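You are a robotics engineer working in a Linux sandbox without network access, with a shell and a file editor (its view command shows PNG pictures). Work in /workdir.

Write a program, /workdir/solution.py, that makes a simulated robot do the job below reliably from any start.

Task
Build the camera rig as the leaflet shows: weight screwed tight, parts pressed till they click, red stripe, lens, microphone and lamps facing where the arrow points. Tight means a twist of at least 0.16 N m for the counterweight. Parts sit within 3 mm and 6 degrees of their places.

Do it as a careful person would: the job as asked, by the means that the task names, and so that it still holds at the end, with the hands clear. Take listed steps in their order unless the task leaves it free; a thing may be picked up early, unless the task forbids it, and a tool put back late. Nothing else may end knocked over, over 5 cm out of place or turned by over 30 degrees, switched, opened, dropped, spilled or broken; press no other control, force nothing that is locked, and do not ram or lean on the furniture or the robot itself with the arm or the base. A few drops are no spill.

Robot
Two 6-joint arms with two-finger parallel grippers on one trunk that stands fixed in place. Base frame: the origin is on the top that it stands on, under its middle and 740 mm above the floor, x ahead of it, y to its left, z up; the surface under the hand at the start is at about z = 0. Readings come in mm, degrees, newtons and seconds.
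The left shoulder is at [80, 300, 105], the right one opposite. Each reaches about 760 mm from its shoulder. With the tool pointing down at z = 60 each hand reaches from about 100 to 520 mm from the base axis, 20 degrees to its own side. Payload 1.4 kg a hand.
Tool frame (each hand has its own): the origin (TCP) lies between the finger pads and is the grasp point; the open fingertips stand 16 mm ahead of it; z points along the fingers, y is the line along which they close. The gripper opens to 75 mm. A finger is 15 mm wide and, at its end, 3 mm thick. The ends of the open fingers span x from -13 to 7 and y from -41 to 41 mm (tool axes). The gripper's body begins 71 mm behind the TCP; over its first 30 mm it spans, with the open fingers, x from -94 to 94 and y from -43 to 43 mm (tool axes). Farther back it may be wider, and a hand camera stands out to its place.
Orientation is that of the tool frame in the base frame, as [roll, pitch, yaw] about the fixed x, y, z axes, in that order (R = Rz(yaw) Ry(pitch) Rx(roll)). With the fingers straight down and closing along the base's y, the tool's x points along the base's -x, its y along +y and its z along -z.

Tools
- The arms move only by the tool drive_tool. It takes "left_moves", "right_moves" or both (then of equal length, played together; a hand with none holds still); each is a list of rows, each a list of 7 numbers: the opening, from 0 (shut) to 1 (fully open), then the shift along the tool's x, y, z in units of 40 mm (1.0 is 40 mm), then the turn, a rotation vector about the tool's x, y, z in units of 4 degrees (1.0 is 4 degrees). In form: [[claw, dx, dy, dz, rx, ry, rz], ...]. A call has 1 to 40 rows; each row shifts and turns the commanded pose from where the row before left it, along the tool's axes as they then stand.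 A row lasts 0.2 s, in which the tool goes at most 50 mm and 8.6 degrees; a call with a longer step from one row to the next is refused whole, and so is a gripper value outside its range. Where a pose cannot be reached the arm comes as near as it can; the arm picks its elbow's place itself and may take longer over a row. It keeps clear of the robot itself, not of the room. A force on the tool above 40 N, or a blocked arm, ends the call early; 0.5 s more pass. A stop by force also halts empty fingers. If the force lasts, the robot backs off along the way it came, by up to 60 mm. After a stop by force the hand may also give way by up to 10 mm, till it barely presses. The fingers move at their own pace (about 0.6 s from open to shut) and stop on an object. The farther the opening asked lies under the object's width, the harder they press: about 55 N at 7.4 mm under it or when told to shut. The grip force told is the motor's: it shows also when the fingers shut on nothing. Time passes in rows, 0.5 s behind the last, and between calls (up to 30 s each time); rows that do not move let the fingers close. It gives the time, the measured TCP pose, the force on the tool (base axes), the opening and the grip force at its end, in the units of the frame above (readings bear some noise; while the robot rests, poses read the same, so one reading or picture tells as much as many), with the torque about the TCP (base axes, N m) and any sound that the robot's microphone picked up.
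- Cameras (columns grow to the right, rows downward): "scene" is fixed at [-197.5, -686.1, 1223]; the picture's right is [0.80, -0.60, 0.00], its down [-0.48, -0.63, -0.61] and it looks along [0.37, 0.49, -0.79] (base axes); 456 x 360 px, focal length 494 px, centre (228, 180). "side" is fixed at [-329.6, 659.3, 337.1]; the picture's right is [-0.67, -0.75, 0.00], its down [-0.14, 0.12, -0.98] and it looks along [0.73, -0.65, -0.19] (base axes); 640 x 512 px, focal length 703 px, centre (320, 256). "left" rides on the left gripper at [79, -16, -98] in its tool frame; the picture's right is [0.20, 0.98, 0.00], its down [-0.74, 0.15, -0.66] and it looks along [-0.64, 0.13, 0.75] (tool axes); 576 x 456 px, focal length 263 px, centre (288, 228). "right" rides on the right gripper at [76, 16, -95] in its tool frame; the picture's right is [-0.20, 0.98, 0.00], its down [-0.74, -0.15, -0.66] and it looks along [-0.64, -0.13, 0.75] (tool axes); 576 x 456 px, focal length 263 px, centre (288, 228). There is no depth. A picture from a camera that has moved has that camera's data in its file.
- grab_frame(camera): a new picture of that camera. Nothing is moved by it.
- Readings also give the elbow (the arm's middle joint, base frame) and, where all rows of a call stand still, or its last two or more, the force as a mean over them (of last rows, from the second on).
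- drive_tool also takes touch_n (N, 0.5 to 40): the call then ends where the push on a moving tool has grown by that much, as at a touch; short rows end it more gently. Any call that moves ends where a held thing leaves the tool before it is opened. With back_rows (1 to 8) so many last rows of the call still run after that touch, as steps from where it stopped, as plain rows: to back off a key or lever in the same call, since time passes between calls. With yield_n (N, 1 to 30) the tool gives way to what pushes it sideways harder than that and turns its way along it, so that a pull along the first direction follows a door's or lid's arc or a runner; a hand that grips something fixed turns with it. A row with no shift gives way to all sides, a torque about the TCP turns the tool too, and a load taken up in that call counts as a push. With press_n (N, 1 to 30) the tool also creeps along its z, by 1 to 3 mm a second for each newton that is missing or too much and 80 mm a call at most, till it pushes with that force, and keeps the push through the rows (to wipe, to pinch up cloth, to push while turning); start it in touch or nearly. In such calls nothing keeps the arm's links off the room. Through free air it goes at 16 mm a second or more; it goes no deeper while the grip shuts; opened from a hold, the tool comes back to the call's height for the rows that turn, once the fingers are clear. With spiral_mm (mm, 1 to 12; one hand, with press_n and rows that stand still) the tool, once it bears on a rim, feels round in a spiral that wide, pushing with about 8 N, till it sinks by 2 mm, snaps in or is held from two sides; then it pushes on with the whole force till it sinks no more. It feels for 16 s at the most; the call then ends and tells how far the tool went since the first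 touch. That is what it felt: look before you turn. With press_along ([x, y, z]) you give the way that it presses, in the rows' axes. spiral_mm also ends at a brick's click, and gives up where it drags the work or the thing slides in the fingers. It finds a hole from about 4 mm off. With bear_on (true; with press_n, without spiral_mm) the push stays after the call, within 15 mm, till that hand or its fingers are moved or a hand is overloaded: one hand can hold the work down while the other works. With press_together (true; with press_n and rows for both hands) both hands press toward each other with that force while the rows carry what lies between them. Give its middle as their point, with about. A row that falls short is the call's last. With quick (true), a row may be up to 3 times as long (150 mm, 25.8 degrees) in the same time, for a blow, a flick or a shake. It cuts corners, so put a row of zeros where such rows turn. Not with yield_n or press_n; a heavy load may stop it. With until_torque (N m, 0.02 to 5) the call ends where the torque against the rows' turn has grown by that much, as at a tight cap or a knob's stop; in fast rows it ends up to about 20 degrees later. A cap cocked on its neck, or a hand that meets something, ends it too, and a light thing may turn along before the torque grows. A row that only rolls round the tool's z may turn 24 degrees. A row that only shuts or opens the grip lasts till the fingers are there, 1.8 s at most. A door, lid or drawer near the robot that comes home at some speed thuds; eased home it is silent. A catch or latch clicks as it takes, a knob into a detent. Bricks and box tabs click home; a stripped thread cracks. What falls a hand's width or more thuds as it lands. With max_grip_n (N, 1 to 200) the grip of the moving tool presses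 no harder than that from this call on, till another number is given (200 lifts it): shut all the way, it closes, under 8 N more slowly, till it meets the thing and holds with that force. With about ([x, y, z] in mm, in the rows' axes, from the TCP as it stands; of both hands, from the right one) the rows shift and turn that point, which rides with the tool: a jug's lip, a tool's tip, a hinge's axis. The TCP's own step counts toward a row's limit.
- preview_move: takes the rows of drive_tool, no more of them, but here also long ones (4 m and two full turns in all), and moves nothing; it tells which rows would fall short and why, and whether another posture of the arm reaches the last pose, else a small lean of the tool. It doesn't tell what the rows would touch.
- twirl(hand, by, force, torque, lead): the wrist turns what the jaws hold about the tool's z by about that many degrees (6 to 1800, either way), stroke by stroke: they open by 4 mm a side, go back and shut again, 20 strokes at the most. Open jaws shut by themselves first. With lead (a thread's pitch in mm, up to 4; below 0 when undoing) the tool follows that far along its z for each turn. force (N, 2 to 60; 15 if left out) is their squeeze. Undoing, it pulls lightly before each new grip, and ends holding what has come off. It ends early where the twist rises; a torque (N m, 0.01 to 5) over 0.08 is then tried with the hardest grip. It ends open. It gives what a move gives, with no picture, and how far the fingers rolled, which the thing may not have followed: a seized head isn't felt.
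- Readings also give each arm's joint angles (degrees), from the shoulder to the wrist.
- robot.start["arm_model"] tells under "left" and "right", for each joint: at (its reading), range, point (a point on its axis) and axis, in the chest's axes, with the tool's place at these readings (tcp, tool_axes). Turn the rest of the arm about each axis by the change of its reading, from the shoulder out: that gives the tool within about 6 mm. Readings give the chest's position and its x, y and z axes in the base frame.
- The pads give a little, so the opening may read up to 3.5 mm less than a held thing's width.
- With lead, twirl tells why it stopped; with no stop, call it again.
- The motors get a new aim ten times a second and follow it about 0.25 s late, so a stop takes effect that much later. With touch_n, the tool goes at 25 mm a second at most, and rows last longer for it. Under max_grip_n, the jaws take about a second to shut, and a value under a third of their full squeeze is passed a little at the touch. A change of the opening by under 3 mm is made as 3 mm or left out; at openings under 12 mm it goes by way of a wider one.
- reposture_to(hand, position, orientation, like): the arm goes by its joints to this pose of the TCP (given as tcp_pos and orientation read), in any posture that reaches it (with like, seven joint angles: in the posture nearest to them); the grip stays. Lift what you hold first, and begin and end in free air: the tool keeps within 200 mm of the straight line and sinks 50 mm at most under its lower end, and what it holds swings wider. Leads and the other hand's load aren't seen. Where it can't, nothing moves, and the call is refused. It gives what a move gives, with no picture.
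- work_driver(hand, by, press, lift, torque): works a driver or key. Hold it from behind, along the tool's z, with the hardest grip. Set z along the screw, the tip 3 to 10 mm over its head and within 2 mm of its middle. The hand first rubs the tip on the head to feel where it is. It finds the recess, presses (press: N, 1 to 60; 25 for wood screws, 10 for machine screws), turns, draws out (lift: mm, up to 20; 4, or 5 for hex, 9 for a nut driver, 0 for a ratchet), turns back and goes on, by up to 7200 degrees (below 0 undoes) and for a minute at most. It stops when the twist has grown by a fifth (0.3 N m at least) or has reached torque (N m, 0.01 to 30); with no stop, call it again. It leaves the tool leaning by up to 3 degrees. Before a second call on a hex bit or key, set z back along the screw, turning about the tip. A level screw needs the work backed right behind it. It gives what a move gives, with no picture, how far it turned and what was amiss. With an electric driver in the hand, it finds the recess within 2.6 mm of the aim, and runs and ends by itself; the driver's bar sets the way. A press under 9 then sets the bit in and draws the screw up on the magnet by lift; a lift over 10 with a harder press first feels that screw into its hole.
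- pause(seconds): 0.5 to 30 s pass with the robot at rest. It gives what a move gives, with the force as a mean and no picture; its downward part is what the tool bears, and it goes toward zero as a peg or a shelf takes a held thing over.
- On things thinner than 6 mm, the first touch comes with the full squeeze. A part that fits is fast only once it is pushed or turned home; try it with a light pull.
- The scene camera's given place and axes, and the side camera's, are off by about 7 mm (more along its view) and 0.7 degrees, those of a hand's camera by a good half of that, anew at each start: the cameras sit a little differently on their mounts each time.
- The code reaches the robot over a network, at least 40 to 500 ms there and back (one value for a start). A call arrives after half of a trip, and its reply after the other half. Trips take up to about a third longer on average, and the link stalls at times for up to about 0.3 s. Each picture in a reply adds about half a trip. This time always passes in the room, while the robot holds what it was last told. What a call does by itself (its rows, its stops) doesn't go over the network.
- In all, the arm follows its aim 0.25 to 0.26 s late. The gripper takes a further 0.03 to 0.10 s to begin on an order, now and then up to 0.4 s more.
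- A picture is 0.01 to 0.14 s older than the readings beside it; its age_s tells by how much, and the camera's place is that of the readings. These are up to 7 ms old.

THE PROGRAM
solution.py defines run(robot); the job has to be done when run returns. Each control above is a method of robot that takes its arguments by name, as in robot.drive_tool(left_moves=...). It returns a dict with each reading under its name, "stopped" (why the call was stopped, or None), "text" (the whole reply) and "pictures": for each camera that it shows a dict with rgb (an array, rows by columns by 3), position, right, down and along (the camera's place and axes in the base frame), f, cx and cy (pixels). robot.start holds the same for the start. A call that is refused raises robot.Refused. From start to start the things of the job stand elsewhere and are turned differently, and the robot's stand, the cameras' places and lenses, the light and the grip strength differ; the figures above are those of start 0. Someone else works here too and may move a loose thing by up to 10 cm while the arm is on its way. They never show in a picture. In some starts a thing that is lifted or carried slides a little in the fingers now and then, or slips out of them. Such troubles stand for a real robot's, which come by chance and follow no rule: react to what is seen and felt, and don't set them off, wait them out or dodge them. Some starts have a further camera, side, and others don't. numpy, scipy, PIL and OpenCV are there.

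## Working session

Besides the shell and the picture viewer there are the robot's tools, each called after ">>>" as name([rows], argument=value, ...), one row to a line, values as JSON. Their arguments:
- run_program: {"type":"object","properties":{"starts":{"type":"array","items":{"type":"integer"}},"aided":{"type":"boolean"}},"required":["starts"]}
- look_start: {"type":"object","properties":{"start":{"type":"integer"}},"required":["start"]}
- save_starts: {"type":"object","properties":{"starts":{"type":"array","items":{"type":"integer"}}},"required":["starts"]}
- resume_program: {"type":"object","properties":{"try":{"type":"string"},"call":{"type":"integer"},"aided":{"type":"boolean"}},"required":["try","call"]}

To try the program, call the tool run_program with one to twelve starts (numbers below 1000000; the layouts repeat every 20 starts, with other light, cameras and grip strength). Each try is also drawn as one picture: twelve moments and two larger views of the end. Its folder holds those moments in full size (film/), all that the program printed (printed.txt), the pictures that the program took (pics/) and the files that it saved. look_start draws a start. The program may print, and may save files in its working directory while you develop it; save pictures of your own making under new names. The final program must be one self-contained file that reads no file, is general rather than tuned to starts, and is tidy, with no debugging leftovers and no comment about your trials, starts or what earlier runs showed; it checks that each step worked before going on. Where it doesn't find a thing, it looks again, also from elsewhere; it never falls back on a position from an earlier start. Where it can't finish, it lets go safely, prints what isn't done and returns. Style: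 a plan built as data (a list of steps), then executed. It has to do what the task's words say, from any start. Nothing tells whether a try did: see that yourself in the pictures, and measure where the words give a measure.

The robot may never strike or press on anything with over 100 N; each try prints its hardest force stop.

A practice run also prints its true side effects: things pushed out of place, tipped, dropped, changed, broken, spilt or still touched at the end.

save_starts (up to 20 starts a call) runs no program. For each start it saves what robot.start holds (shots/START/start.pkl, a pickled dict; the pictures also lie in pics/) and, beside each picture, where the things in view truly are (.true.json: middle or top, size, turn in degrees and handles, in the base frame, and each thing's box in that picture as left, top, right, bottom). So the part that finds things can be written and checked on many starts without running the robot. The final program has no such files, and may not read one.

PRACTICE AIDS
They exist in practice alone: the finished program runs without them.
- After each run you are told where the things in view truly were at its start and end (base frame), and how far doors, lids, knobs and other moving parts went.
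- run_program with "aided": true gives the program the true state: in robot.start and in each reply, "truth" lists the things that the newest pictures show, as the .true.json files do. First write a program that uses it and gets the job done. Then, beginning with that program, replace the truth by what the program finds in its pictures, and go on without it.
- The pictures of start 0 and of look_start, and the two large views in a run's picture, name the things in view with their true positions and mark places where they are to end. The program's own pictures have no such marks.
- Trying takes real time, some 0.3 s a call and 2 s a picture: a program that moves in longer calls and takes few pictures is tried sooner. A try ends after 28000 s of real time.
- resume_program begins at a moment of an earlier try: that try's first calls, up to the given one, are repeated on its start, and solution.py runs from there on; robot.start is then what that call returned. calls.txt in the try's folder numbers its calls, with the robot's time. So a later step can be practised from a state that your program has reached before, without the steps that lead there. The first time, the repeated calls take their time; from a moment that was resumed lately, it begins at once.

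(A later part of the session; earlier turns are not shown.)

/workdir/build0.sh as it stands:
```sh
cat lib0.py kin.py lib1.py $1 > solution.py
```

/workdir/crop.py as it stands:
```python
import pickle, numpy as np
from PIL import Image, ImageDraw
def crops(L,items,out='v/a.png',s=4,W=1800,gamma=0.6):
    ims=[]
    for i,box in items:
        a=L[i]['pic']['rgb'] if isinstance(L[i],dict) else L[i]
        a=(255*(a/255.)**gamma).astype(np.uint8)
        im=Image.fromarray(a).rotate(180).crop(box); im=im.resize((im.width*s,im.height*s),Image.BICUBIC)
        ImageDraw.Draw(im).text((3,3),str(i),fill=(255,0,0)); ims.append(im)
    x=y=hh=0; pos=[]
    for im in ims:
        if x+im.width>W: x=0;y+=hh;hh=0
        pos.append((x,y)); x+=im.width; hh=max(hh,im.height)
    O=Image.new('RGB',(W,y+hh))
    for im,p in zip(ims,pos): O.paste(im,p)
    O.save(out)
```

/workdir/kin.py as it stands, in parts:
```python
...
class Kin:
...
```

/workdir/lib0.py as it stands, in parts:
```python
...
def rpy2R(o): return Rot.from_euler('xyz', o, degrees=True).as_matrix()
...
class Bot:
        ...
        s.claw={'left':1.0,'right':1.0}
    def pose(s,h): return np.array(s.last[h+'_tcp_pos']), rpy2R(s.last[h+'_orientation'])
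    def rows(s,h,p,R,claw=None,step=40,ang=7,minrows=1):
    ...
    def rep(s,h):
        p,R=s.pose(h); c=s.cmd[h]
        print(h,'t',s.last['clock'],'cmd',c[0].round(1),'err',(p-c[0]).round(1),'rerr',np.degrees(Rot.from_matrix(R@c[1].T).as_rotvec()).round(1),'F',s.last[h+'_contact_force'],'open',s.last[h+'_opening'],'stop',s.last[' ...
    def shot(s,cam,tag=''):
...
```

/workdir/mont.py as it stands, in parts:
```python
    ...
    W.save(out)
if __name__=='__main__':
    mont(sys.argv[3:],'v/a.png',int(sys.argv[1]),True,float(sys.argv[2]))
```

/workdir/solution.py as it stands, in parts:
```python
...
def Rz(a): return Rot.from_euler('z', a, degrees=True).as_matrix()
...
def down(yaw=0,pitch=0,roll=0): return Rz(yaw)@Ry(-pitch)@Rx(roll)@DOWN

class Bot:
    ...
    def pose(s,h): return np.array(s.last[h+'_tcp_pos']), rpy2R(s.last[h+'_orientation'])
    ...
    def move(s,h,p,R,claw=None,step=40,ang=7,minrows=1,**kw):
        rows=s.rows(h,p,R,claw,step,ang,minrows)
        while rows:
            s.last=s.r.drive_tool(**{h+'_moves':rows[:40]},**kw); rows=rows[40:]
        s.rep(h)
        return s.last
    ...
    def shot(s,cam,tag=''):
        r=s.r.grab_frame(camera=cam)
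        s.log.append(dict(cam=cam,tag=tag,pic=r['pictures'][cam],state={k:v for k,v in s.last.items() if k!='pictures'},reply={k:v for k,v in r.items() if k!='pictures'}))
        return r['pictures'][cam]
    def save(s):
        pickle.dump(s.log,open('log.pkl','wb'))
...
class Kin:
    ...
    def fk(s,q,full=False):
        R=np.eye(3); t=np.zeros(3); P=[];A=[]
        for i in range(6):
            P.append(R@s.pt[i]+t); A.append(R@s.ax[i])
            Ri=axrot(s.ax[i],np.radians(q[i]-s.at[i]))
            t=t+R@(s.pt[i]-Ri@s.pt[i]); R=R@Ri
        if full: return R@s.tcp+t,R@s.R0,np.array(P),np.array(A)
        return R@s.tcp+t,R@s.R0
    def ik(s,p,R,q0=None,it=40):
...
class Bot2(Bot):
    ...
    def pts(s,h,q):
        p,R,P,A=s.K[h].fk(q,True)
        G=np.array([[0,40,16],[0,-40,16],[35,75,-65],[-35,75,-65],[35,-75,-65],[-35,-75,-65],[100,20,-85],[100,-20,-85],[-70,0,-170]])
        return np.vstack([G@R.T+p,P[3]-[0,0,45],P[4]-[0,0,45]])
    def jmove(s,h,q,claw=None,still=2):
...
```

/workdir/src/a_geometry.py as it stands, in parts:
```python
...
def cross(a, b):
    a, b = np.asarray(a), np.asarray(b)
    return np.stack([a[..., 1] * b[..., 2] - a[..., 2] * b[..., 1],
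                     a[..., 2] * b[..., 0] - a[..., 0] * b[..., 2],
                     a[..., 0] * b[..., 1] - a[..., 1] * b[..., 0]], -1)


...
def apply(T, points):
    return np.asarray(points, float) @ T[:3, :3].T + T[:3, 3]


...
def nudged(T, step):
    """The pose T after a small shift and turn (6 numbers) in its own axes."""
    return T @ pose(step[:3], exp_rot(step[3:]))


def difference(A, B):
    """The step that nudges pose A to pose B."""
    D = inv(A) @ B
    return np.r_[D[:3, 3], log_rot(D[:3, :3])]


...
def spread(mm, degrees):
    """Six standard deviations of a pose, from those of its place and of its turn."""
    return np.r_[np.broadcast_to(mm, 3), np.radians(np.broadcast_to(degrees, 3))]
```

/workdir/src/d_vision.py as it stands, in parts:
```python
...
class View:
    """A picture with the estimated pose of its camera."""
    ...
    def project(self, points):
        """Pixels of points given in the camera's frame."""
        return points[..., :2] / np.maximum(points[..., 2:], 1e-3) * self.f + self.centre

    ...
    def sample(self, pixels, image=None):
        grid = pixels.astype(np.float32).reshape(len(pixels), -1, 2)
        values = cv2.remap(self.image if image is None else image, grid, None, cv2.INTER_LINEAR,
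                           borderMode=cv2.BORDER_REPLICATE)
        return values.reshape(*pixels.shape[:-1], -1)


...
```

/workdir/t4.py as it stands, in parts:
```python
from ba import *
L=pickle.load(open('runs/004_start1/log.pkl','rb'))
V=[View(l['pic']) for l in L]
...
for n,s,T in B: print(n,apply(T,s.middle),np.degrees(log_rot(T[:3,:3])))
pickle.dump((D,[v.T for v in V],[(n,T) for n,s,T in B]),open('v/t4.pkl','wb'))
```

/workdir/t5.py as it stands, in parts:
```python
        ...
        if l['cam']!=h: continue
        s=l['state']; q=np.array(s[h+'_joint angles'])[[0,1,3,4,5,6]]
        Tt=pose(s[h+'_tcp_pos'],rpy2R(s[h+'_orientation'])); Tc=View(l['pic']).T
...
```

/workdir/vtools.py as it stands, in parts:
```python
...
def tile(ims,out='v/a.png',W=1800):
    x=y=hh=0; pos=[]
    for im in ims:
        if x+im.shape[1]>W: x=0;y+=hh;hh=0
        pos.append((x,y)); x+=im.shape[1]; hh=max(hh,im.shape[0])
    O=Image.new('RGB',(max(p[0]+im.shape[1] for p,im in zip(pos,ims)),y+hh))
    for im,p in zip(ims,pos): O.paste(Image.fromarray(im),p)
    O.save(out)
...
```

```bash
cd /workdir; cat > e2.py <<'EOF'
def run(robot):
    b=Bot2(robot); rng=np.random.default_rng(0)
    HOME=np.array([0,-15,95,70,90,0.])
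    for h in ('left','right'):
        p,R=b.pose(h); b.move(h,p+[-10,0,20],R); b.qc[h]=b.q(h); b.jmove(h,HOME)
    def go(h,p,R,claw=None):
        q,e=b.K[h].ik(np.array(p,float),R,HOME); print(h,q.round(),e)
        b.jmove(h,q,claw)
    # right hand poses in the middle, left camera looks at it
    go('left',[330,190,270],Rz(-90)@down(0,45)@Rz(0))
    for roll in (-90,-45,0,45,90):
        for claw in ((1.0,0.0) if roll in(0,-90,90) else (1.0,)):
            go('right',[330,-30,175],down(0,25)@Rz(roll),claw); b.move('right',*b.cmd['right'],minrows=4)
            b.shot('left','other'); b.shot('right','own')
    b.jmove('right',HOME,1.0); b.jmove('left',HOME)
    for h,p in (('left',[420,290,150]),('right',[400,-110,130])):
        go(h,p,down(0,5))
        for c in (1,.66,.33,0):
            b.move(h,*b.cmd[h],claw=c,minrows=4); b.shot(h,'own')
    b.save()
EOF
sh build0.sh e2.py
python3 -c "
exec(open('solution.py').read())
class R: pass
r=R(); r.start=pickle.load(open('shots/1/start.pkl','rb'))
b=Bot2(r); HOME=np.array([0,-15,95,70,90,0.])
print(b.K['left'].ik(np.array([330,190,270.]),Rz(-90)@down(0,45),HOME))
for roll in (-90,0,90): print(b.K['right'].ik(np.array([330,-30,175.]),down(0,25)@Rz(roll),HOME))
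for roll in (-90,0,90): print(b.K['right'].ik(np.array([330,-30,155.]),down(45,10)@Rz(roll),HOME))
print(b.K['left'].ik(np.array([360,130,270.]),Rz(-60)@down(0,35),HOME))
"
```

```text
(array([  4.98179991,   5.5477823 ,  68.6277122 , 100.85247052,
        45.21118239, -82.96279818]), np.float64(0.010392414696999105))
(array([ 57.51681927,  18.90632066,  75.1383381 ,  71.89779951,
       110.88858857, -35.08753401]), np.float64(0.0038170850977508053))
(array([ 48.38453525,  16.0999609 ,  74.78978513,  71.90576576,
       108.42154938,  45.5739907 ]), np.float64(0.00036810923117513994))
(array([ 48.5001858 ,   1.95429933,  95.56821058,  65.30978228,
       108.45610444, 135.69048947]), np.float64(0.0017453752566893854))
(array([ 52.08438961,  16.01742926,  80.28170005,  73.77881544,
        91.23038746, -83.02223731]), np.float64(0.004039741760038851))
(array([ 4.49762141e+01,  2.65488433e+01,  6.39291471e+01,  7.95256350e+01,
        8.99992795e+01, -2.36642784e-02]), np.float64(0.0009873146527752397))
(array([37.86641562, 16.02579069, 80.27015483, 73.78476311, 88.76707572,
       82.97385729]), np.float64(0.008960990508683153))
(array([ 23.67822213,   4.66991868,  68.69729899,  77.20133933,
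        70.13829487, -31.05483342]), np.float64(0.0006220409484285483))
```

```bash
cd /workdir; sed -i "s/go('left',\[330,190,270\],Rz(-90)@down(0,45)@Rz(0))/go('left',[350,130,325],Rz(-65)@down(0,52))/; s/go('right',\[330,-30,175\],down(0,25)@Rz(roll),claw)/go('right',[370,-20,110],down(45,5)@Rz(roll),claw)/; s/for roll in (-90,-45,0,45,90)/for roll in (0,-50,-100,50,100)/; s/roll in(0,-90,90)/roll in(0,-50,50)/" e2.py; sed -i "s/('right',\[400,-110,130\])/('right',[400,-60,120])/" e2.py; sed -i "s/    b.jmove('right',HOME,1.0)/    go('right',[330,-50,200],down(45,25)); b.jmove('right',HOME,1.0)/; s/    for roll in (0/    go('right',[330,-50,200],down(45,25))\n    for roll in (0/; s/        go(h,p,down(0,5))/        go(h,np.add(p,[-40,0,70]),down(0,20)); go(h,p,down(0,5))/" e2.py; sh build0.sh e2.py
python3 -c "
exec(open('solution.py').read())
class R: pass
r=R(); r.start=pickle.load(open('shots/1/start.pkl','rb'))
b=Bot2(r); HOME=np.array([0,-15,95,70,90,0.])
print(b.K['left'].ik(np.array([350,130,325.]),Rz(-65)@down(0,52),HOME))
for roll in (-100,0,100): print(b.K['right'].ik(np.array([370,-20,110.]),down(45,5)@Rz(roll),HOME))
print(b.K['right'].ik(np.array([400,-60,120.]),down(0,5),HOME))
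print(b.K['right'].ik(np.array([360,-60,190.]),down(0,20),HOME))
"
```

```text
(array([ 17.11006391,  -2.98135958,  70.42438052,  71.91505128,
        54.22572384, -34.25606203]), np.float64(0.0009561632790564545))
(array([ 48.18641594,  26.34157134,  75.83527912,  72.83472758,
        90.28140038, -96.82597061]), np.float64(0.00010815046194765569))
(array([42.26005852, 40.97589727, 51.64997762, 82.38129265, 89.76501696,
       -2.72982505]), np.float64(0.016515939805003654))
(array([35.69846351, 27.50736509, 74.11603015, 73.44595376, 89.19656981,
       90.73294487]), np.float64(8.330088064242257e-05))
(array([32.99598578, 39.80483259, 51.2904169 , 84.71068043, 92.72416684,
       32.89608153]), np.float64(0.005031665293415699))
(array([ 40.12669794,  20.70767318,  64.44498764,  79.29850517,
       102.7370416 ,  38.38063335]), np.float64(0.0003389485843555298))
```

>>> run_program(starts=[1])

```text
start 1: the program ran to its end; ended at 89 s after 61 calls; force stops 0; side effects: none; picture: runs/005_start1/film.png
truly, at the start (base frame, mm): rig foot middle [318.0, 30.0, 28.0], turned -90.0 degrees; lamp filter middle [273.0, -260.0, 49.0], turned -90.0 degrees; lamp filter middle [323.0, -260.0, 49.0], turned -90.0 degrees; counterweight middle [297.0, -137.0, 26.0], turned -16.0 degrees; column middle [268.0, 170.0, 65.0], turned -90.0 degrees; cross rail middle [465.0, 30.0, 24.0], turned -90.0 degrees; camera middle [270.0, 262.0, 47.0], turned 16.0 degrees; microphone middle [455.0, 319.0, 33.0], turned 24.0 degrees; video lamp middle [391.0, -220.0, 58.0], turned 176.0 degrees; video lamp middle [438.0, -300.0, 58.0], turned -86.0 degrees; filter stand middle [298.0, -260.0, 18.0], turned -90.0 degrees; green napkin middle [434.0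, -478.0, 20.0], its own corners [[363.0, -566.0, 6.0], [509.0, -558.0, 6.0], [512.0, -422.0, 7.0], [354.0, -428.0, 5.0]], 27% lying open; camera rig leaflet middle [627.0, 259.0, 133.0], turned -90.0 degrees; napkin tub middle [433.0, -545.0, 30.0], turned -90.0 degrees; prep board middle [353.0, 30.0, 5.0], turned -90.0 degrees; towel tub middle [433.0, 575.0, 30.0], turned -90.0 degrees
truly, at the end (base frame, mm): rig foot middle [318.0, 30.0, 28.0], turned -90.0 degrees; lamp filter middle [273.0, -260.0, 49.0], turned -90.0 degrees; lamp filter middle [323.0, -260.0, 49.0], turned -90.0 degrees; counterweight middle [297.0, -137.0, 26.0], turned -16.0 degrees; column middle [268.0, 170.0, 65.0], turned -90.0 degrees; cross rail middle [465.0, 30.0, 24.0], turned -90.0 degrees; camera middle [270.0, 262.0, 47.0], turned 16.0 degrees; microphone middle [455.0, 319.0, 33.0], turned 24.0 degrees; video lamp middle [391.0, -220.0, 58.0], turned 176.0 degrees; video lamp middle [438.0, -300.0, 58.0], turned -86.0 degrees; prep board middle [353.0, 30.0, 5.0], turned -90.0 degrees; camera rig leaflet middle [627.0, 259.0, 133.0], turned -90.0 degrees; filter stand middle [298.0, -260.0, 18.0], turned -90.0 degrees; orange t-shirt middle [641.0, -125.0, 40.0], its own corners (two of the hem, then the upper outer ends) [[661.0, -75.0, 5.0], [657.0, -140.0, 6.0], [662.0, -210.0, 5.0], [600.0, -59.0, 5.0]], the middle of its top edge [649.0, -177.0, 52.0], 17% lying open; laundry tub middle [646.0, -125.0, 35.0], turned -90.0 degrees; towel tub middle [433.0, 575.0, 30.0], turned -90.0 degrees
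rerr [-0.3 -0.1 -0. ] F [1.5, 1.4, 1.0] open 0.0 stop None pics []
right [36. 28. 74. 73. 89. 91.] 8.330088064242257e-05
right t 51.5 cmd [370. -20. 110.] err [ 0.8 -0.7 -1.2] rerr [-0.3  0.2  0.1] F [2.5, 2.0, 1.0] open 74.9 stop None pics []
right t 53.0 cmd [370. -20. 110.] err [ 0.7 -0.7 -1.2] rerr [-0.3  0.2  0.1] F [3.5, 3.6, 1.1] open 74.9 stop None pics []
right [43. 10. 78. 68. 89. -2.] 0.03715878849749288
right t 58.3 cmd [330. -50. 200.] err [ 0.2 -0.2 -1.3] rerr [-0.1  0.2 -0.6] F [0.2, 0.7, -0.5] open 74.9 stop None pics []
right t 61.2 cmd [ 324.4 -299.9  231.7] err [ 1.3 -0.7  0.4] rerr [-0.3 -0.2 -0.1] F [-0.1, 0.1, 0.5] open 74.9 stop None pics []
left t 65.5 cmd [324.4 300.1 231.7] err [ 0.1 -0.7  0.1] rerr [-0.   0.1 -0.2] F [1.4, -0.5, 1.6] open 74.9 stop None pics []
left [ 2.  5. 77. 78. 91.  2.] 0.0009919814181671427
left t 67.5 cmd [380. 290. 220.] err [ 0.1 -0.8  0.1] rerr [-0.1  0.  -0.1] F [-2.6, -0.1, -1.8] open 74.9 stop None pics []
left [ 1. 26. 66. 83. 90.  1.] 0.0006416088897361133
left t 69.6 cmd [420. 290. 150.] err [-1.4 -0.5 -0.4] rerr [0.  0.  0.2] F [-0.5, -0.3, 0.1] open 74.9 stop None pics []
left t 71.1 cmd [420. 290. 150.] err [-1.4 -0.5 -0.4] rerr [0.  0.  0.2] F [-1.7, -0.4, -0.4] open 74.9 stop None pics []
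left t 73.0 cmd [420. 290. 150.] err [-0.8 -0.9 -0.5] rerr [0.  0.  0.2] F [-3.2, -0.2, -1.3] open 50.2 stop None pics []
left t 74.9 cmd [420. 290. 150.] err [-0.9 -0.9 -0.5] rerr [0.  0.  0.2] F [-0.2, -0.2, -0.3] open 25.1 stop None pics []
left t 76.8 cmd [420. 290. 150.] err [-0.9 -0.9 -0.5] rerr [0.  0.  0.2] F [0.1, -0.6, 0.3] open 0.0 stop None pics []
right [ 40.  21.  64.  79. 103.  38.] 0.0003389485843555298
right t 80.0 cmd [360. -60. 190.] err [ 0.5 -1.  -0.1] rerr [ 0.3 -0.2  0.2] F [-3.3, -3.3, -1.6] open 74.9 stop None pics []
right [33. 40. 51. 85. 93. 33.] 0.005031665293415699
right t 81.8 cmd [400. -60. 120.] err [ 2.  -0.2 -0.9] rerr [-0.  -0.4 -0.2] F [-4.0, -1.9, -3.2] open 74.9 stop None pics []
right t 83.3 cmd [400. -60. 120.] err [ 2.  -0.2 -0.9] rerr [-0.  -0.4 -0.2] F [-4.7, -2.6, -1.7] open 74.9 stop None pics []
right t 85.2 cmd [400. -60. 120.] err [ 1.6 -0.5 -0.4] rerr [-0.1 -0.1 -0.2] F [-3.5, -2.3, -1.7] open 49.8 stop None pics []
right t 87.1 cmd [400. -60. 120.] err [ 1.5 -0.6 -1.4] rerr [-0.1 -0.1 -0.2] F [1.8, 1.9, 0.8] open 25.1 stop None pics []
right t 89.0 cmd [400. -60. 120.] err [ 1.5 -0.6 -1.4] rerr [-0.2 -0.1 -0.2] F [0.2, -0.2, -0.6] open 0.0 stop None pics []
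```

```bash
cd /workdir; python3 -c "
from crop import *
L=pickle.load(open('runs/005_start1/log.pkl','rb'))
print([(i,l['cam'],l['tag']) for i,l in enumerate(L)])
crops(L,[(i,(130,90,450,456)) for i in (0,2,4,6,8,10,12,14)]+[(19,(0,0,576,366))],s=1,W=1600)"
```

```text
[(0, 'left', 'other'), (1, 'right', 'own'), (2, 'left', 'other'), (3, 'right', 'own'), (4, 'left', 'other'), (5, 'right', 'own'), (6, 'left', 'other'), (7, 'right', 'own'), (8, 'left', 'other'), (9, 'right', 'own'), (10, 'left', 'other'), (11, 'right', 'own'), (12, 'left', 'other'), (13, 'right', 'own'), (14, 'left', 'other'), (15, 'right', 'own'), (16, 'left', 'own'), (17, 'left', 'own'), (18, 'left', 'own'), (19, 'left', 'own'), (20, 'right', 'own'), (21, 'right', 'own'), (22, 'right', 'own'), (23, 'right', 'own')]
```

View /workdir/v/a.png

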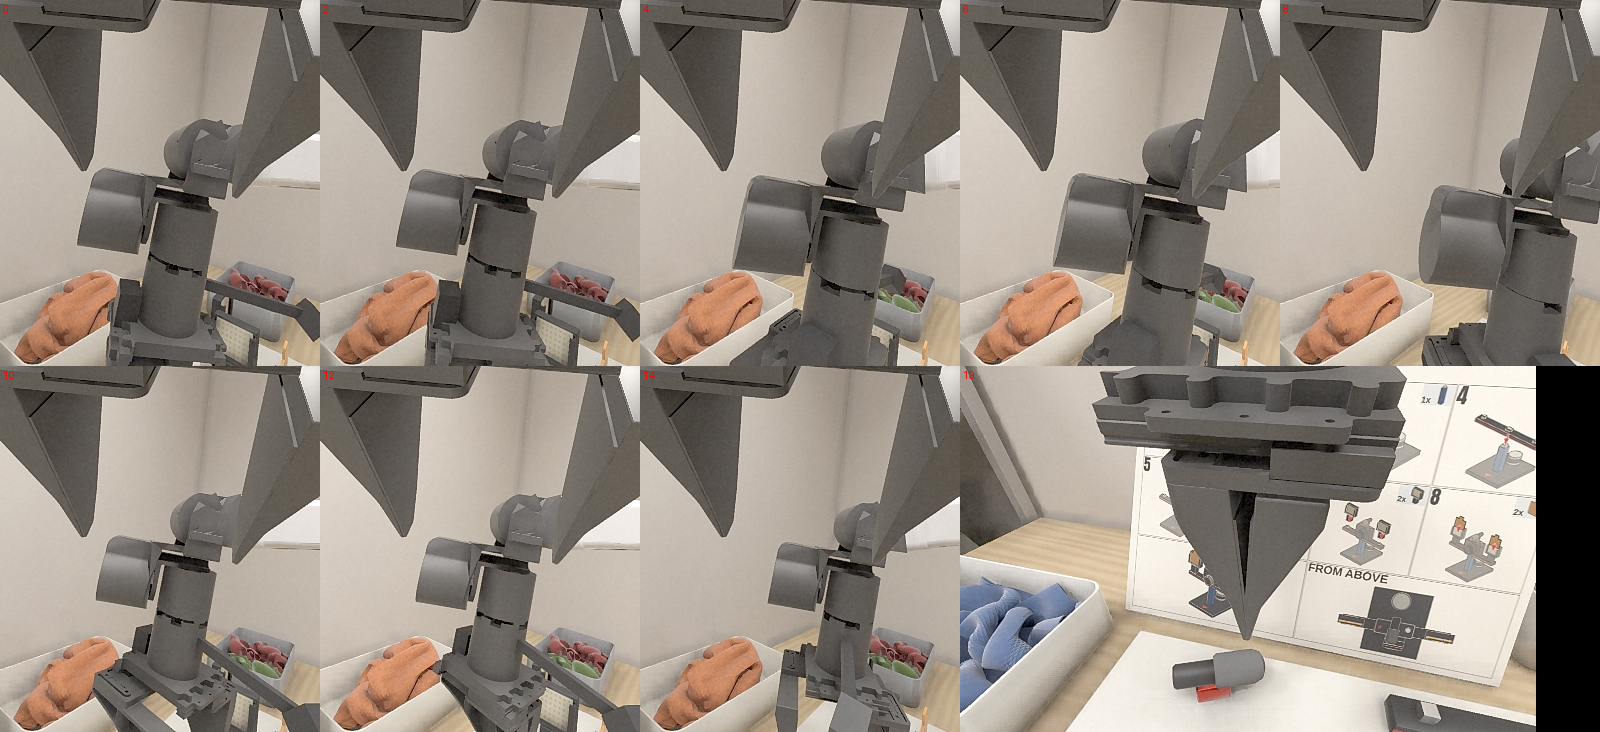

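```bash
cd /workdir; sed -i "s/go('left',\[350,130,325\],Rz(-65)@down(0,52))/go('left',[320,130,270],Rz(-70)@down(0,38))/; s/go('right',\[370,-20,110\],down(45,5)@Rz(roll),claw)/go('right',[350,10,160],down(45,17)@Rz(roll),claw)/" e2.py; python3 - <<'EOF'
s=open('/workdir/e2.py').read()
a=s.index("    for h,p in (('left'"); s=s[:a]+"    b.save()\n"
open('/workdir/e2.py','w').write(s)
EOF
sh build0.sh e2.py
python3 -c "
exec(open('solution.py').read())
class R: pass
r=R(); r.start=pickle.load(open('shots/1/start.pkl','rb'))
b=Bot2(r); HOME=np.array([0,-15,95,70,90,0.])
p=np.array([320,130,270.]); R=Rz(-70)@down(0,38)
print(b.K['left'].ik(p,R,HOME))
c=p+R@b.cam['left'][0]; C=R@b.cam['left'][1]
for roll in (-100,0,100):
  R2=down(45,17)@Rz(roll); p2=np.array([350,10,160.])
  print(b.K['right'].ik(p2,R2,HOME))
  for X in (p2,p2+R2@[-44,0,-75]):
    x=C.T@(X-c); print('  ',[576,456]-(x[:2]/x[2]*263+[288,228]),x[2])
  print(b.K['right'].fk(b.K['right'].ik(p2,R2,HOME)[0],True)[2][3:].round(), b.pts('left',b.K['left'].ik(p,R,HOME)[0])[:2].round())
"
```

```text
(array([ 24.17280031,  -3.2456637 ,  77.4616269 ,  77.21715256,
        63.79468081, -39.04284901]), np.float64(0.0004256385486769432))
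(array([ 53.8485402 ,  17.89165318,  78.75462929,  66.54829725,
        92.58074935, -91.53250031]), np.float64(0.00017878651220639387))
   [307.33828782 316.10893041] 266.82161415328216
   [368.69337453 267.82756226] 220.84886156225969
[[267. -16. 388.]
 [302.  32. 328.]
 [287.   8. 283.]] [[361. 134. 257.]
 [286. 107. 257.]]
(array([46.91621116, 30.51324845, 57.12557271, 75.37266585, 90.56312747,
        1.8324053 ]), np.float64(0.0068330943781234055))
   [307.33828782 316.10893041] 266.82161415328216
   [299.68747368 234.33656026] 244.21622920254578
[[331. -10. 403.]
 [371.  33. 343.]
 [353.  13. 298.]] [[361. 134. 257.]
 [286. 107. 257.]]
(array([40.44254777, 17.07200326, 79.84727164, 66.13537244, 88.67179946,
       95.6407413 ]), np.float64(0.00015265811085478904))
   [307.33828782 316.10893041] 266.82161415328216
   [326.8155252  240.11003514] 302.0340308932954
[[325. -74. 388.]
 [370. -36. 328.]
 [348. -53. 283.]] [[361. 134. 257.]
 [286. 107. 257.]]
```

>>> run_program(starts=[1])

```text
start 1: the program ran to its end; ended at 65 s after 41 calls; force stops 0; side effects: none; picture: runs/006_start1/film.png
truly, at the start (base frame, mm): rig foot middle [318.0, 30.0, 28.0], turned -90.0 degrees; lamp filter middle [273.0, -260.0, 49.0], turned -90.0 degrees; lamp filter middle [323.0, -260.0, 49.0], turned -90.0 degrees; counterweight middle [297.0, -137.0, 26.0], turned -16.0 degrees; column middle [268.0, 170.0, 65.0], turned -90.0 degrees; cross rail middle [465.0, 30.0, 24.0], turned -90.0 degrees; camera middle [270.0, 262.0, 47.0], turned 16.0 degrees; microphone middle [455.0, 319.0, 33.0], turned 24.0 degrees; video lamp middle [391.0, -220.0, 58.0], turned 176.0 degrees; video lamp middle [438.0, -300.0, 58.0], turned -86.0 degrees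; filter stand middle [298.0, -260.0, 18.0], turned -90.0 degrees; green napkin middle [434.0, -478.0, 20.0], its own corners [[363.0, -566.0, 6.0], [509.0, -558.0, 6.0], [512.0, -422.0, 7.0], [354.0, -428.0, 5.0]], 27% lying open; camera rig leaflet middle [627.0, 259.0, 133.0], turned -90.0 degrees; napkin tub middle [433.0, -545.0, 30.0], turned -90.0 degrees; prep board middle [353.0, 30.0, 5.0], turned -90.0 degrees; towel tub middle [433.0, 575.0, 30.0], turned -90.0 degrees
truly, at the end (base frame, mm): rig foot middle [318.0, 30.0, 28.0], turned -90.0 degrees; lamp filter middle [273.0, -260.0, 49.0], turned -90.0 degrees; lamp filter middle [323.0, -260.0, 49.0], turned -90.0 degrees; counterweight middle [297.0, -137.0, 26.0], turned -16.0 degrees; column middle [268.0, 170.0, 65.0], turned -90.0 degrees; cross rail middle [465.0, 30.0, 24.0], turned -90.0 degrees; camera middle [270.0, 262.0, 47.0], turned 16.0 degrees; microphone middle [455.0, 319.0, 33.0], turned 24.0 degrees; video lamp middle [391.0, -220.0, 58.0], turned 176.0 degrees; video lamp middle [438.0, -300.0, 58.0], turned -86.0 degrees; filter stand middle [298.0, -260.0, 18.0], turned -90.0 degrees; green napkin middle [434.0, -478.0, 20.0], its own corners [[363.0, -566.0, 6.0], [509.0, -558.0, 6.0], [512.0, -422.0, 7.0], [354.0, -428.0, 5.0]], 27% lying open; camera rig leaflet middle [627.0, 259.0, 133.0], turned -90.0 degrees; napkin tub middle [433.0, -545.0, 30.0], turned -90.0 degrees; prep board middle [353.0, 30.0, 5.0], turned -90.0 degrees; towel tub middle [433.0, 575.0, 30.0], turned -90.0 degrees
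55
right t 20.0 cmd [350.  10. 160.] err [-0.8  0.9 -0.2] rerr [-0.1  0.   0.1] F [1.9, 1.7, 0.9] open 0.0 stop None pics []
right t 21.5 cmd [350.  10. 160.] err [-0.8  0.9 -0.2] rerr [-0.1  0.   0.1] F [1.2, 1.7, 1.8] open 0.0 stop None pics []
right [ 52.  27.  64.  72.  92. -44.] 0.008869529721152958
right t 25.0 cmd [350.  10. 160.] err [ 0.2  0.8 -0.8] rerr [-0.1 -0.  -0.4] F [1.8, 1.4, 1.5] open 74.9 stop None pics []
right t 26.5 cmd [350.  10. 160.] err [ 0.2  0.8 -0.8] rerr [-0.1 -0.  -0.4] F [2.2, 2.6, 0.2] open 74.9 stop None pics []
right [ 52.  27.  64.  72.  92. -44.] 0.008869529721152958
right t 28.7 cmd [350.  10. 160.] err [0.6 0.6 0.2] rerr [-0.  -0.  -0.3] F [-0.7, -0.7, -0.6] open 0.0 stop None pics []
right t 30.2 cmd [350.  10. 160.] err [0.6 0.6 0.2] rerr [-0.  -0.  -0.3] F [-1.0, -0.9, 0.0] open 0.0 stop None pics []
right [ 54.  18.  79.  67.  93. -92.] 0.00017878651220639387
right t 33.8 cmd [350.  10. 160.] err [-0.5  0.1 -1.4] rerr [-0.2 -0.1 -0.3] F [1.9, 3.0, 1.6] open 74.9 stop None pics []
right t 35.2 cmd [350.  10. 160.] err [-0.5  0.1 -1.4] rerr [-0.2 -0.1 -0.3] F [1.7, 2.9, 1.2] open 74.9 stop None pics []
right [42. 26. 65. 72. 89. 47.] 0.0004735650623867895
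right t 42.4 cmd [350.  10. 160.] err [-0.3 -1.6 -0.9] rerr [-0.2 -0.2  0. ] F [-2.4, -0.4, -0.8] open 74.9 stop None pics []
right t 43.9 cmd [350.  10. 160.] err [-0.3 -1.6 -0.8] rerr [-0.2 -0.2  0. ] F [-0.7, -0.8, -1.8] open 74.9 stop None pics []
right [42. 26. 65. 72. 89. 47.] 0.0004735650623867895
right t 46.1 cmd [350.  10. 160.] err [-0.5 -1.3 -0.7] rerr [-0.2 -0.2  0.1] F [0.5, -0.5, -1.3] open 0.0 stop None pics []
right t 47.5 cmd [350.  10. 160.] err [-0.5 -1.3 -0.7] rerr [-0.2 -0.3  0.1] F [0.4, -0.4, -0.3] open 0.0 stop None pics []
right [40. 17. 80. 66. 89. 96.] 0.00015265811085478904
right t 51.1 cmd [350.  10. 160.] err [ 0.4 -0.5 -0.9] rerr [-0.1 -0.2  0.2] F [1.6, 2.7, 1.5] open 74.5 stop None pics []
right t 52.6 cmd [350.  10. 160.] err [ 0.4 -0.5 -0.9] rerr [-0.1 -0.2  0.2] F [1.4, 2.1, 1.5] open 74.5 stop None pics []
right [43. 10. 78. 68. 89. -2.] 0.03715878849749288
right t 58.2 cmd [330. -50. 200.] err [-0.8 -1.5 -1.4] rerr [-0.1 -0.1 -0.3] F [1.5, 2.4, 1.8] open 74.5 stop None pics []
right t 61.0 cmd [ 324.4 -299.9  231.7] err [ 0.9 -1.   0.1] rerr [-0.3 -0.2 -0.1] F [1.4, 0.1, 1.2] open 74.5 stop None pics []
left t 65.3 cmd [324.4 300.1 231.7] err [-0.6 -0.9 -0.1] rerr [ 0.1 -0.1 -0.2] F [1.7, -0.4, 1.0] open 74.9 stop None pics []
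```

```bash
cd /workdir; python3 -c "
from crop import *
L=pickle.load(open('runs/006_start1/log.pkl','rb'))
crops(L,[(i,(170,230,470,456)) for i in (0,2,4,6,8,10,12,14)],s=2,W=1800)"
```

```text
(no output)
```

View /workdir/v/a.png

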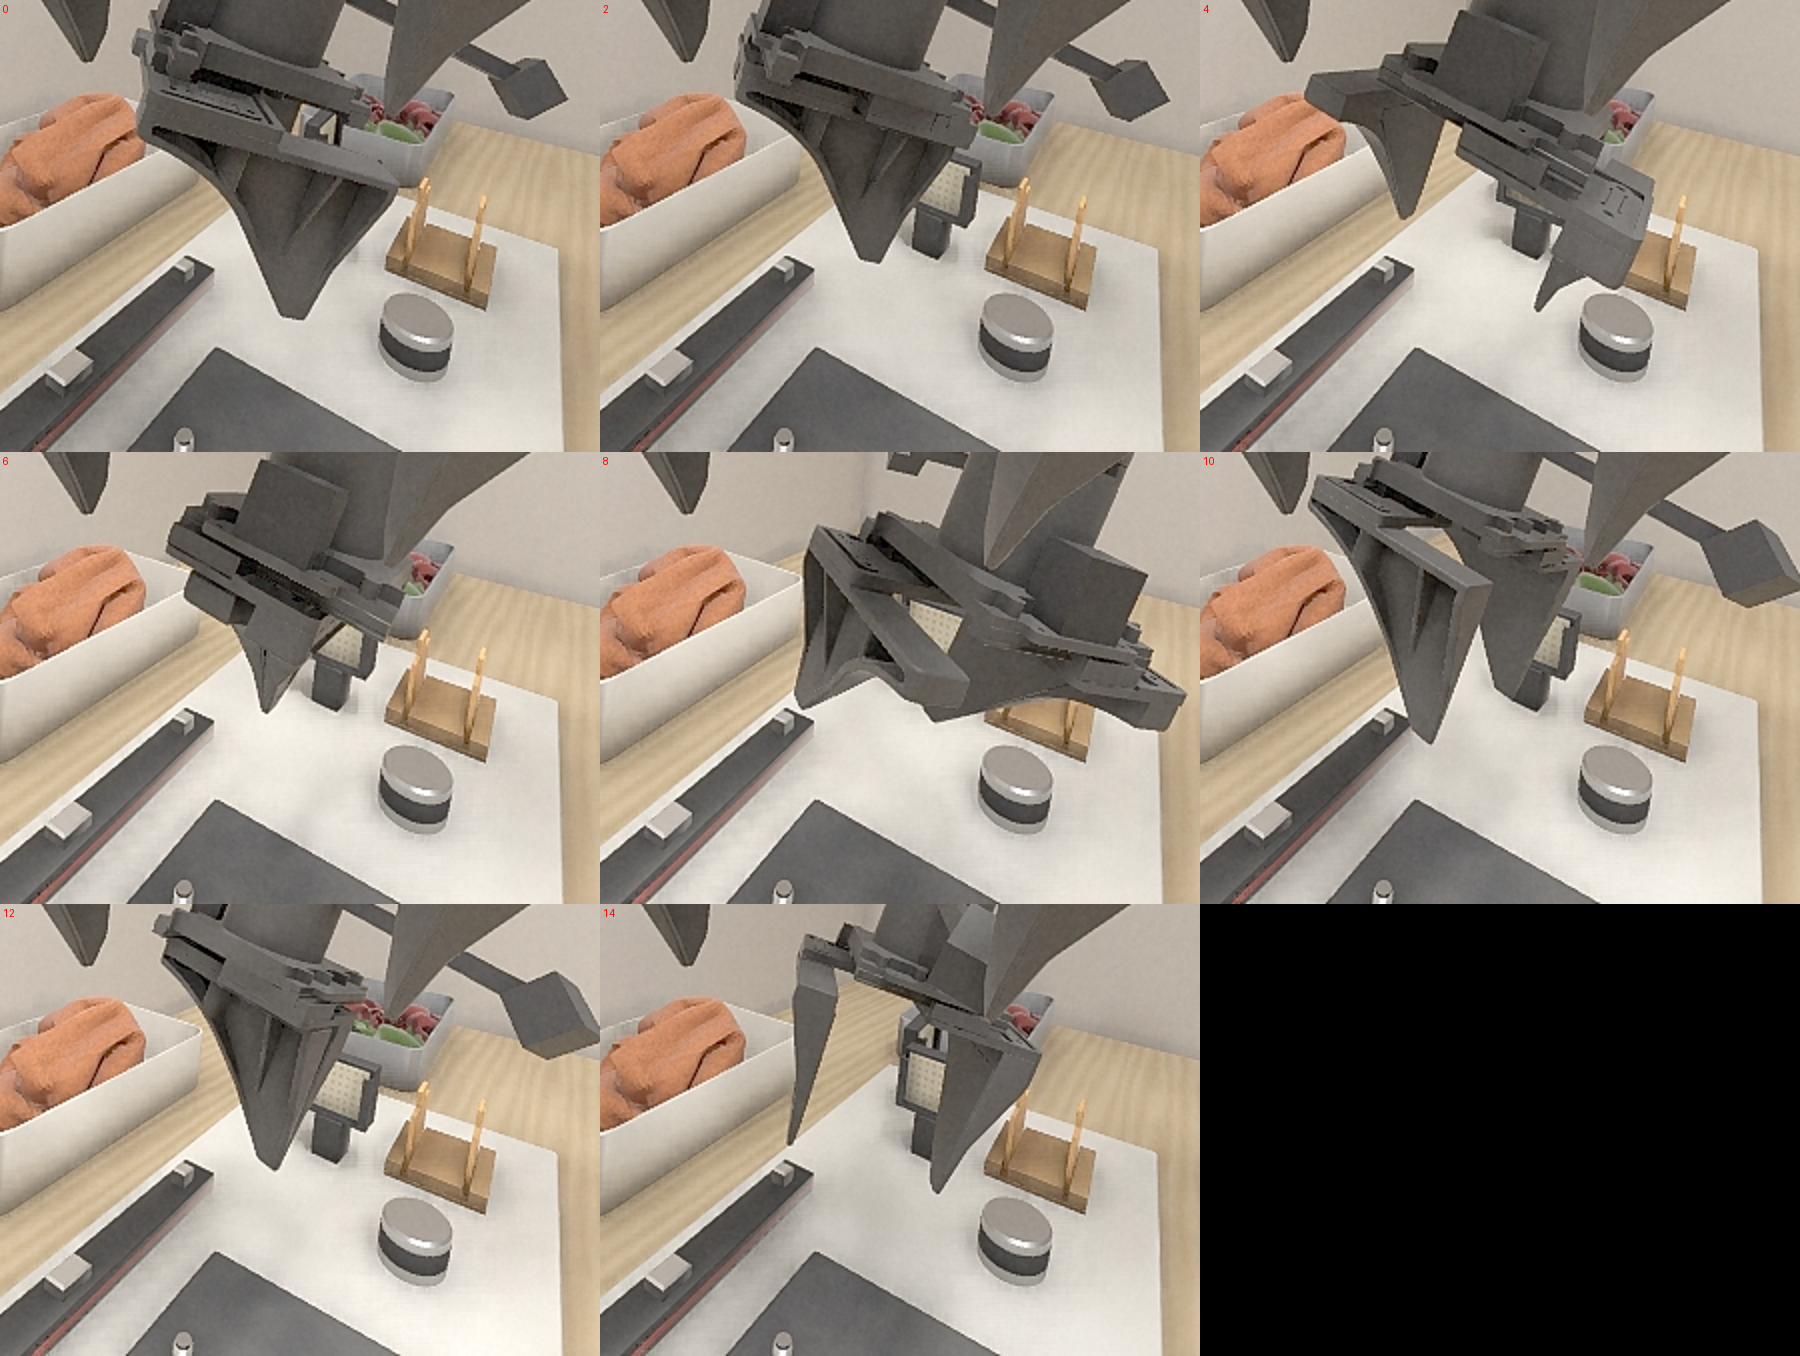

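```bash
cd /workdir; cat > t6.py <<'EOF'
from vtools import *
from kin import Kin
from lib0 import rpy2R
from scipy.optimize import least_squares
L=pickle.load(open('runs/004_start1/log.pkl','rb')); _,Ts,B=pickle.load(open('v/t4.pkl','rb'))
st=pickle.load(open('shots/1/start.pkl','rb'))
CAL={};MM={};KK={}
def tool(s,h): return pose(s[h+'_tcp_pos'],rpy2R(s[h+'_orientation']))
def qq(s,h): return np.array(s[h+'_joint angles'])[[0,1,3,4,5,6]]
def grav(K,q):
    p,R,P,A=K.fk(q,True)
    ms=[((P[1]+P[2])/2,1.4,2),((P[2]+P[3])/2,1.0,3),(P[4],.45,4),(P[5],.4,5),(p-R[:,2]*80-R[:,0]*35,.7,6)]
    return np.array([sum(np.cross(c-P[j],[0,0,-9.81*m])@A[j] for c,m,k in ms if k>j)/1000 for j in range(6)])
def true_tool(h,q,Tt,x):
    K=KK[h]; g=grav(K,q); dq=x[:6]+x[12:18]*g+x[18:24]*np.tanh(g/.05)
    return nudged(np.eye(4),x[24:30])@pose(*K.fk(q+dq))@inv(pose(*K.fk(q)))@Tt
for h in('left','right'):
    K=KK[h]=Kin(st,h); M=MM[h]=inv(tool(st,h))@View(st['pictures'][h]).T
    dat=[(qq(l['state'],h),View(l['pic']).T@inv(M),T) for l,T in zip(L,Ts) if l['cam']==h]
    def res(x):
        out=[difference(true_tool(h,q,Tt,x)@nudged(M,x[6:12]),T)/spread(.4,.1) for q,Tt,T in dat]
        return np.r_[np.concatenate(out),x[:6]/3,x[6:12]/spread(4,.5),x[12:18]/[.1,.1,.1,.6,.6,.6],x[18:24]/.3,x[24:]/spread(15,.3)]
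    r=least_squares(res,np.zeros(30)); e=r.fun[:6*len(dat)].reshape(-1,6)*[.4,.4,.4,.1,.1,.1]; CAL[h]=r.x
    print('rms',e.std(0),'\n   off',r.x[:6],'mount',r.x[6:9],np.degrees(r.x[9:12]),'comp',r.x[12:18],'lash',r.x[18:24],r.x[24:27],np.degrees(r.x[27:]))
    print('true mount',nudged(M,r.x[6:12])[:3,3],'home err',true_tool(h,qq(st,h),tool(st,h),r.x)[:3,3]-st[h+'_tcp_pos'])
def rect(v,T,u,w,o,ur,wr,s=4):
    U,W=np.meshgrid(np.arange(*ur,1/s),np.arange(*wr,1/s))
    X=o+U[...,None]*u+W[...,None]*w
    a=v.sample(v.project(apply(T,X)),v.rgb.astype(np.float32)); a=np.ascontiguousarray((255*(a/255)**.6).astype(np.uint8))
    for x in range(ur[0],ur[1],10):
        cv2.line(a,((x-ur[0])*s,0),((x-ur[0])*s,2000),(255,0,0) if x==0 else (0,160,255),1) if x%20==0 else None; cv2.putText(a,str(x),((x-ur[0])*s,10),0,.35,(255,255,0)) if x%20==0 else None
    for y in range(wr[0],wr[1],10):
        cv2.line(a,(0,(y-wr[0])*s),(2000,(y-wr[0])*s),(255,0,0) if y==0 else (0,160,255),1) if y%20==0 else None; cv2.putText(a,str(y),(0,(y-wr[0])*s),0,.35,(255,255,0)) if y%20==0 else None
    return a
def cam_of(l):
    h=l['cam']; v=View(l['pic']); Tt=true_tool(h,qq(l['state'],h),v.T@inv(MM[h]),CAL[h]); v.T=Tt@nudged(MM[h],CAL[h][6:12]); return v
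def rel(l,h): 
    v=cam_of(l); return v,inv(v.T)@true_tool(h,qq(l['state'],h),tool(l['state'],h),CAL[h])
L5=pickle.load(open('runs/005_start1/log.pkl','rb')); L6=pickle.load(open('runs/006_start1/log.pkl','rb'))
if __name__=='__main__':
    ims=[rect(*rel(L6[2],'right'),EX,EZ,0*EY,(-110,110),(-130,30)), rect(*rel(L5[16],'left'),EX,EZ,37.5*EY,(-110,40),(-100,30)),rect(*rel(L6[14],'right'),EY,EZ,0*EX,(-80,80),(-130,30)),rect(*rel(L5[20],'right'),EX,EZ,-37.5*EY,(-110,40),(-100,30)),rect(*rel(L5[0],'right'),EX,EZ,0*EY,(-160,110),(-300,-70),2)]
    tile(ims)
EOF
python3 t6.py
```

```text
rms [0.41 0.56 0.4  0.09 0.12 0.09] 
   off [-0.08 -0.33 -0.04 -4.34 -0.4   1.43] mount [-0.29  5.13  0.98] [-0.18  0.28  0.23] comp [ 0.    0.03 -0.1   0.48  0.03  0.01] lash [ 0.   -0.   -0.    0.09  0.09  0.01] [-18.62   2.85  -1.38] [ 0.06 -0.04  0.04]
true mount [  75.76  -15.37 -100.15] home err [ 0.77  1.17 -0.91]
rms [0.44 0.57 0.36 0.06 0.1  0.09] 
   off [0.14 0.27 0.5  0.96 0.7  2.73] mount [-1.11 -5.58 -0.16] [ 0.31 -0.18  0.03] comp [-0.    0.04 -0.11  0.44  0.39  0.03] lash [-0.    0.    0.01  0.01  0.11  0.31] [ 5.53  0.02 -3.43] [-0.1  -0.96  0.01]
true mount [ 83.98  15.43 -94.54] home err [-0.27  1.21  1.2 ]
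```

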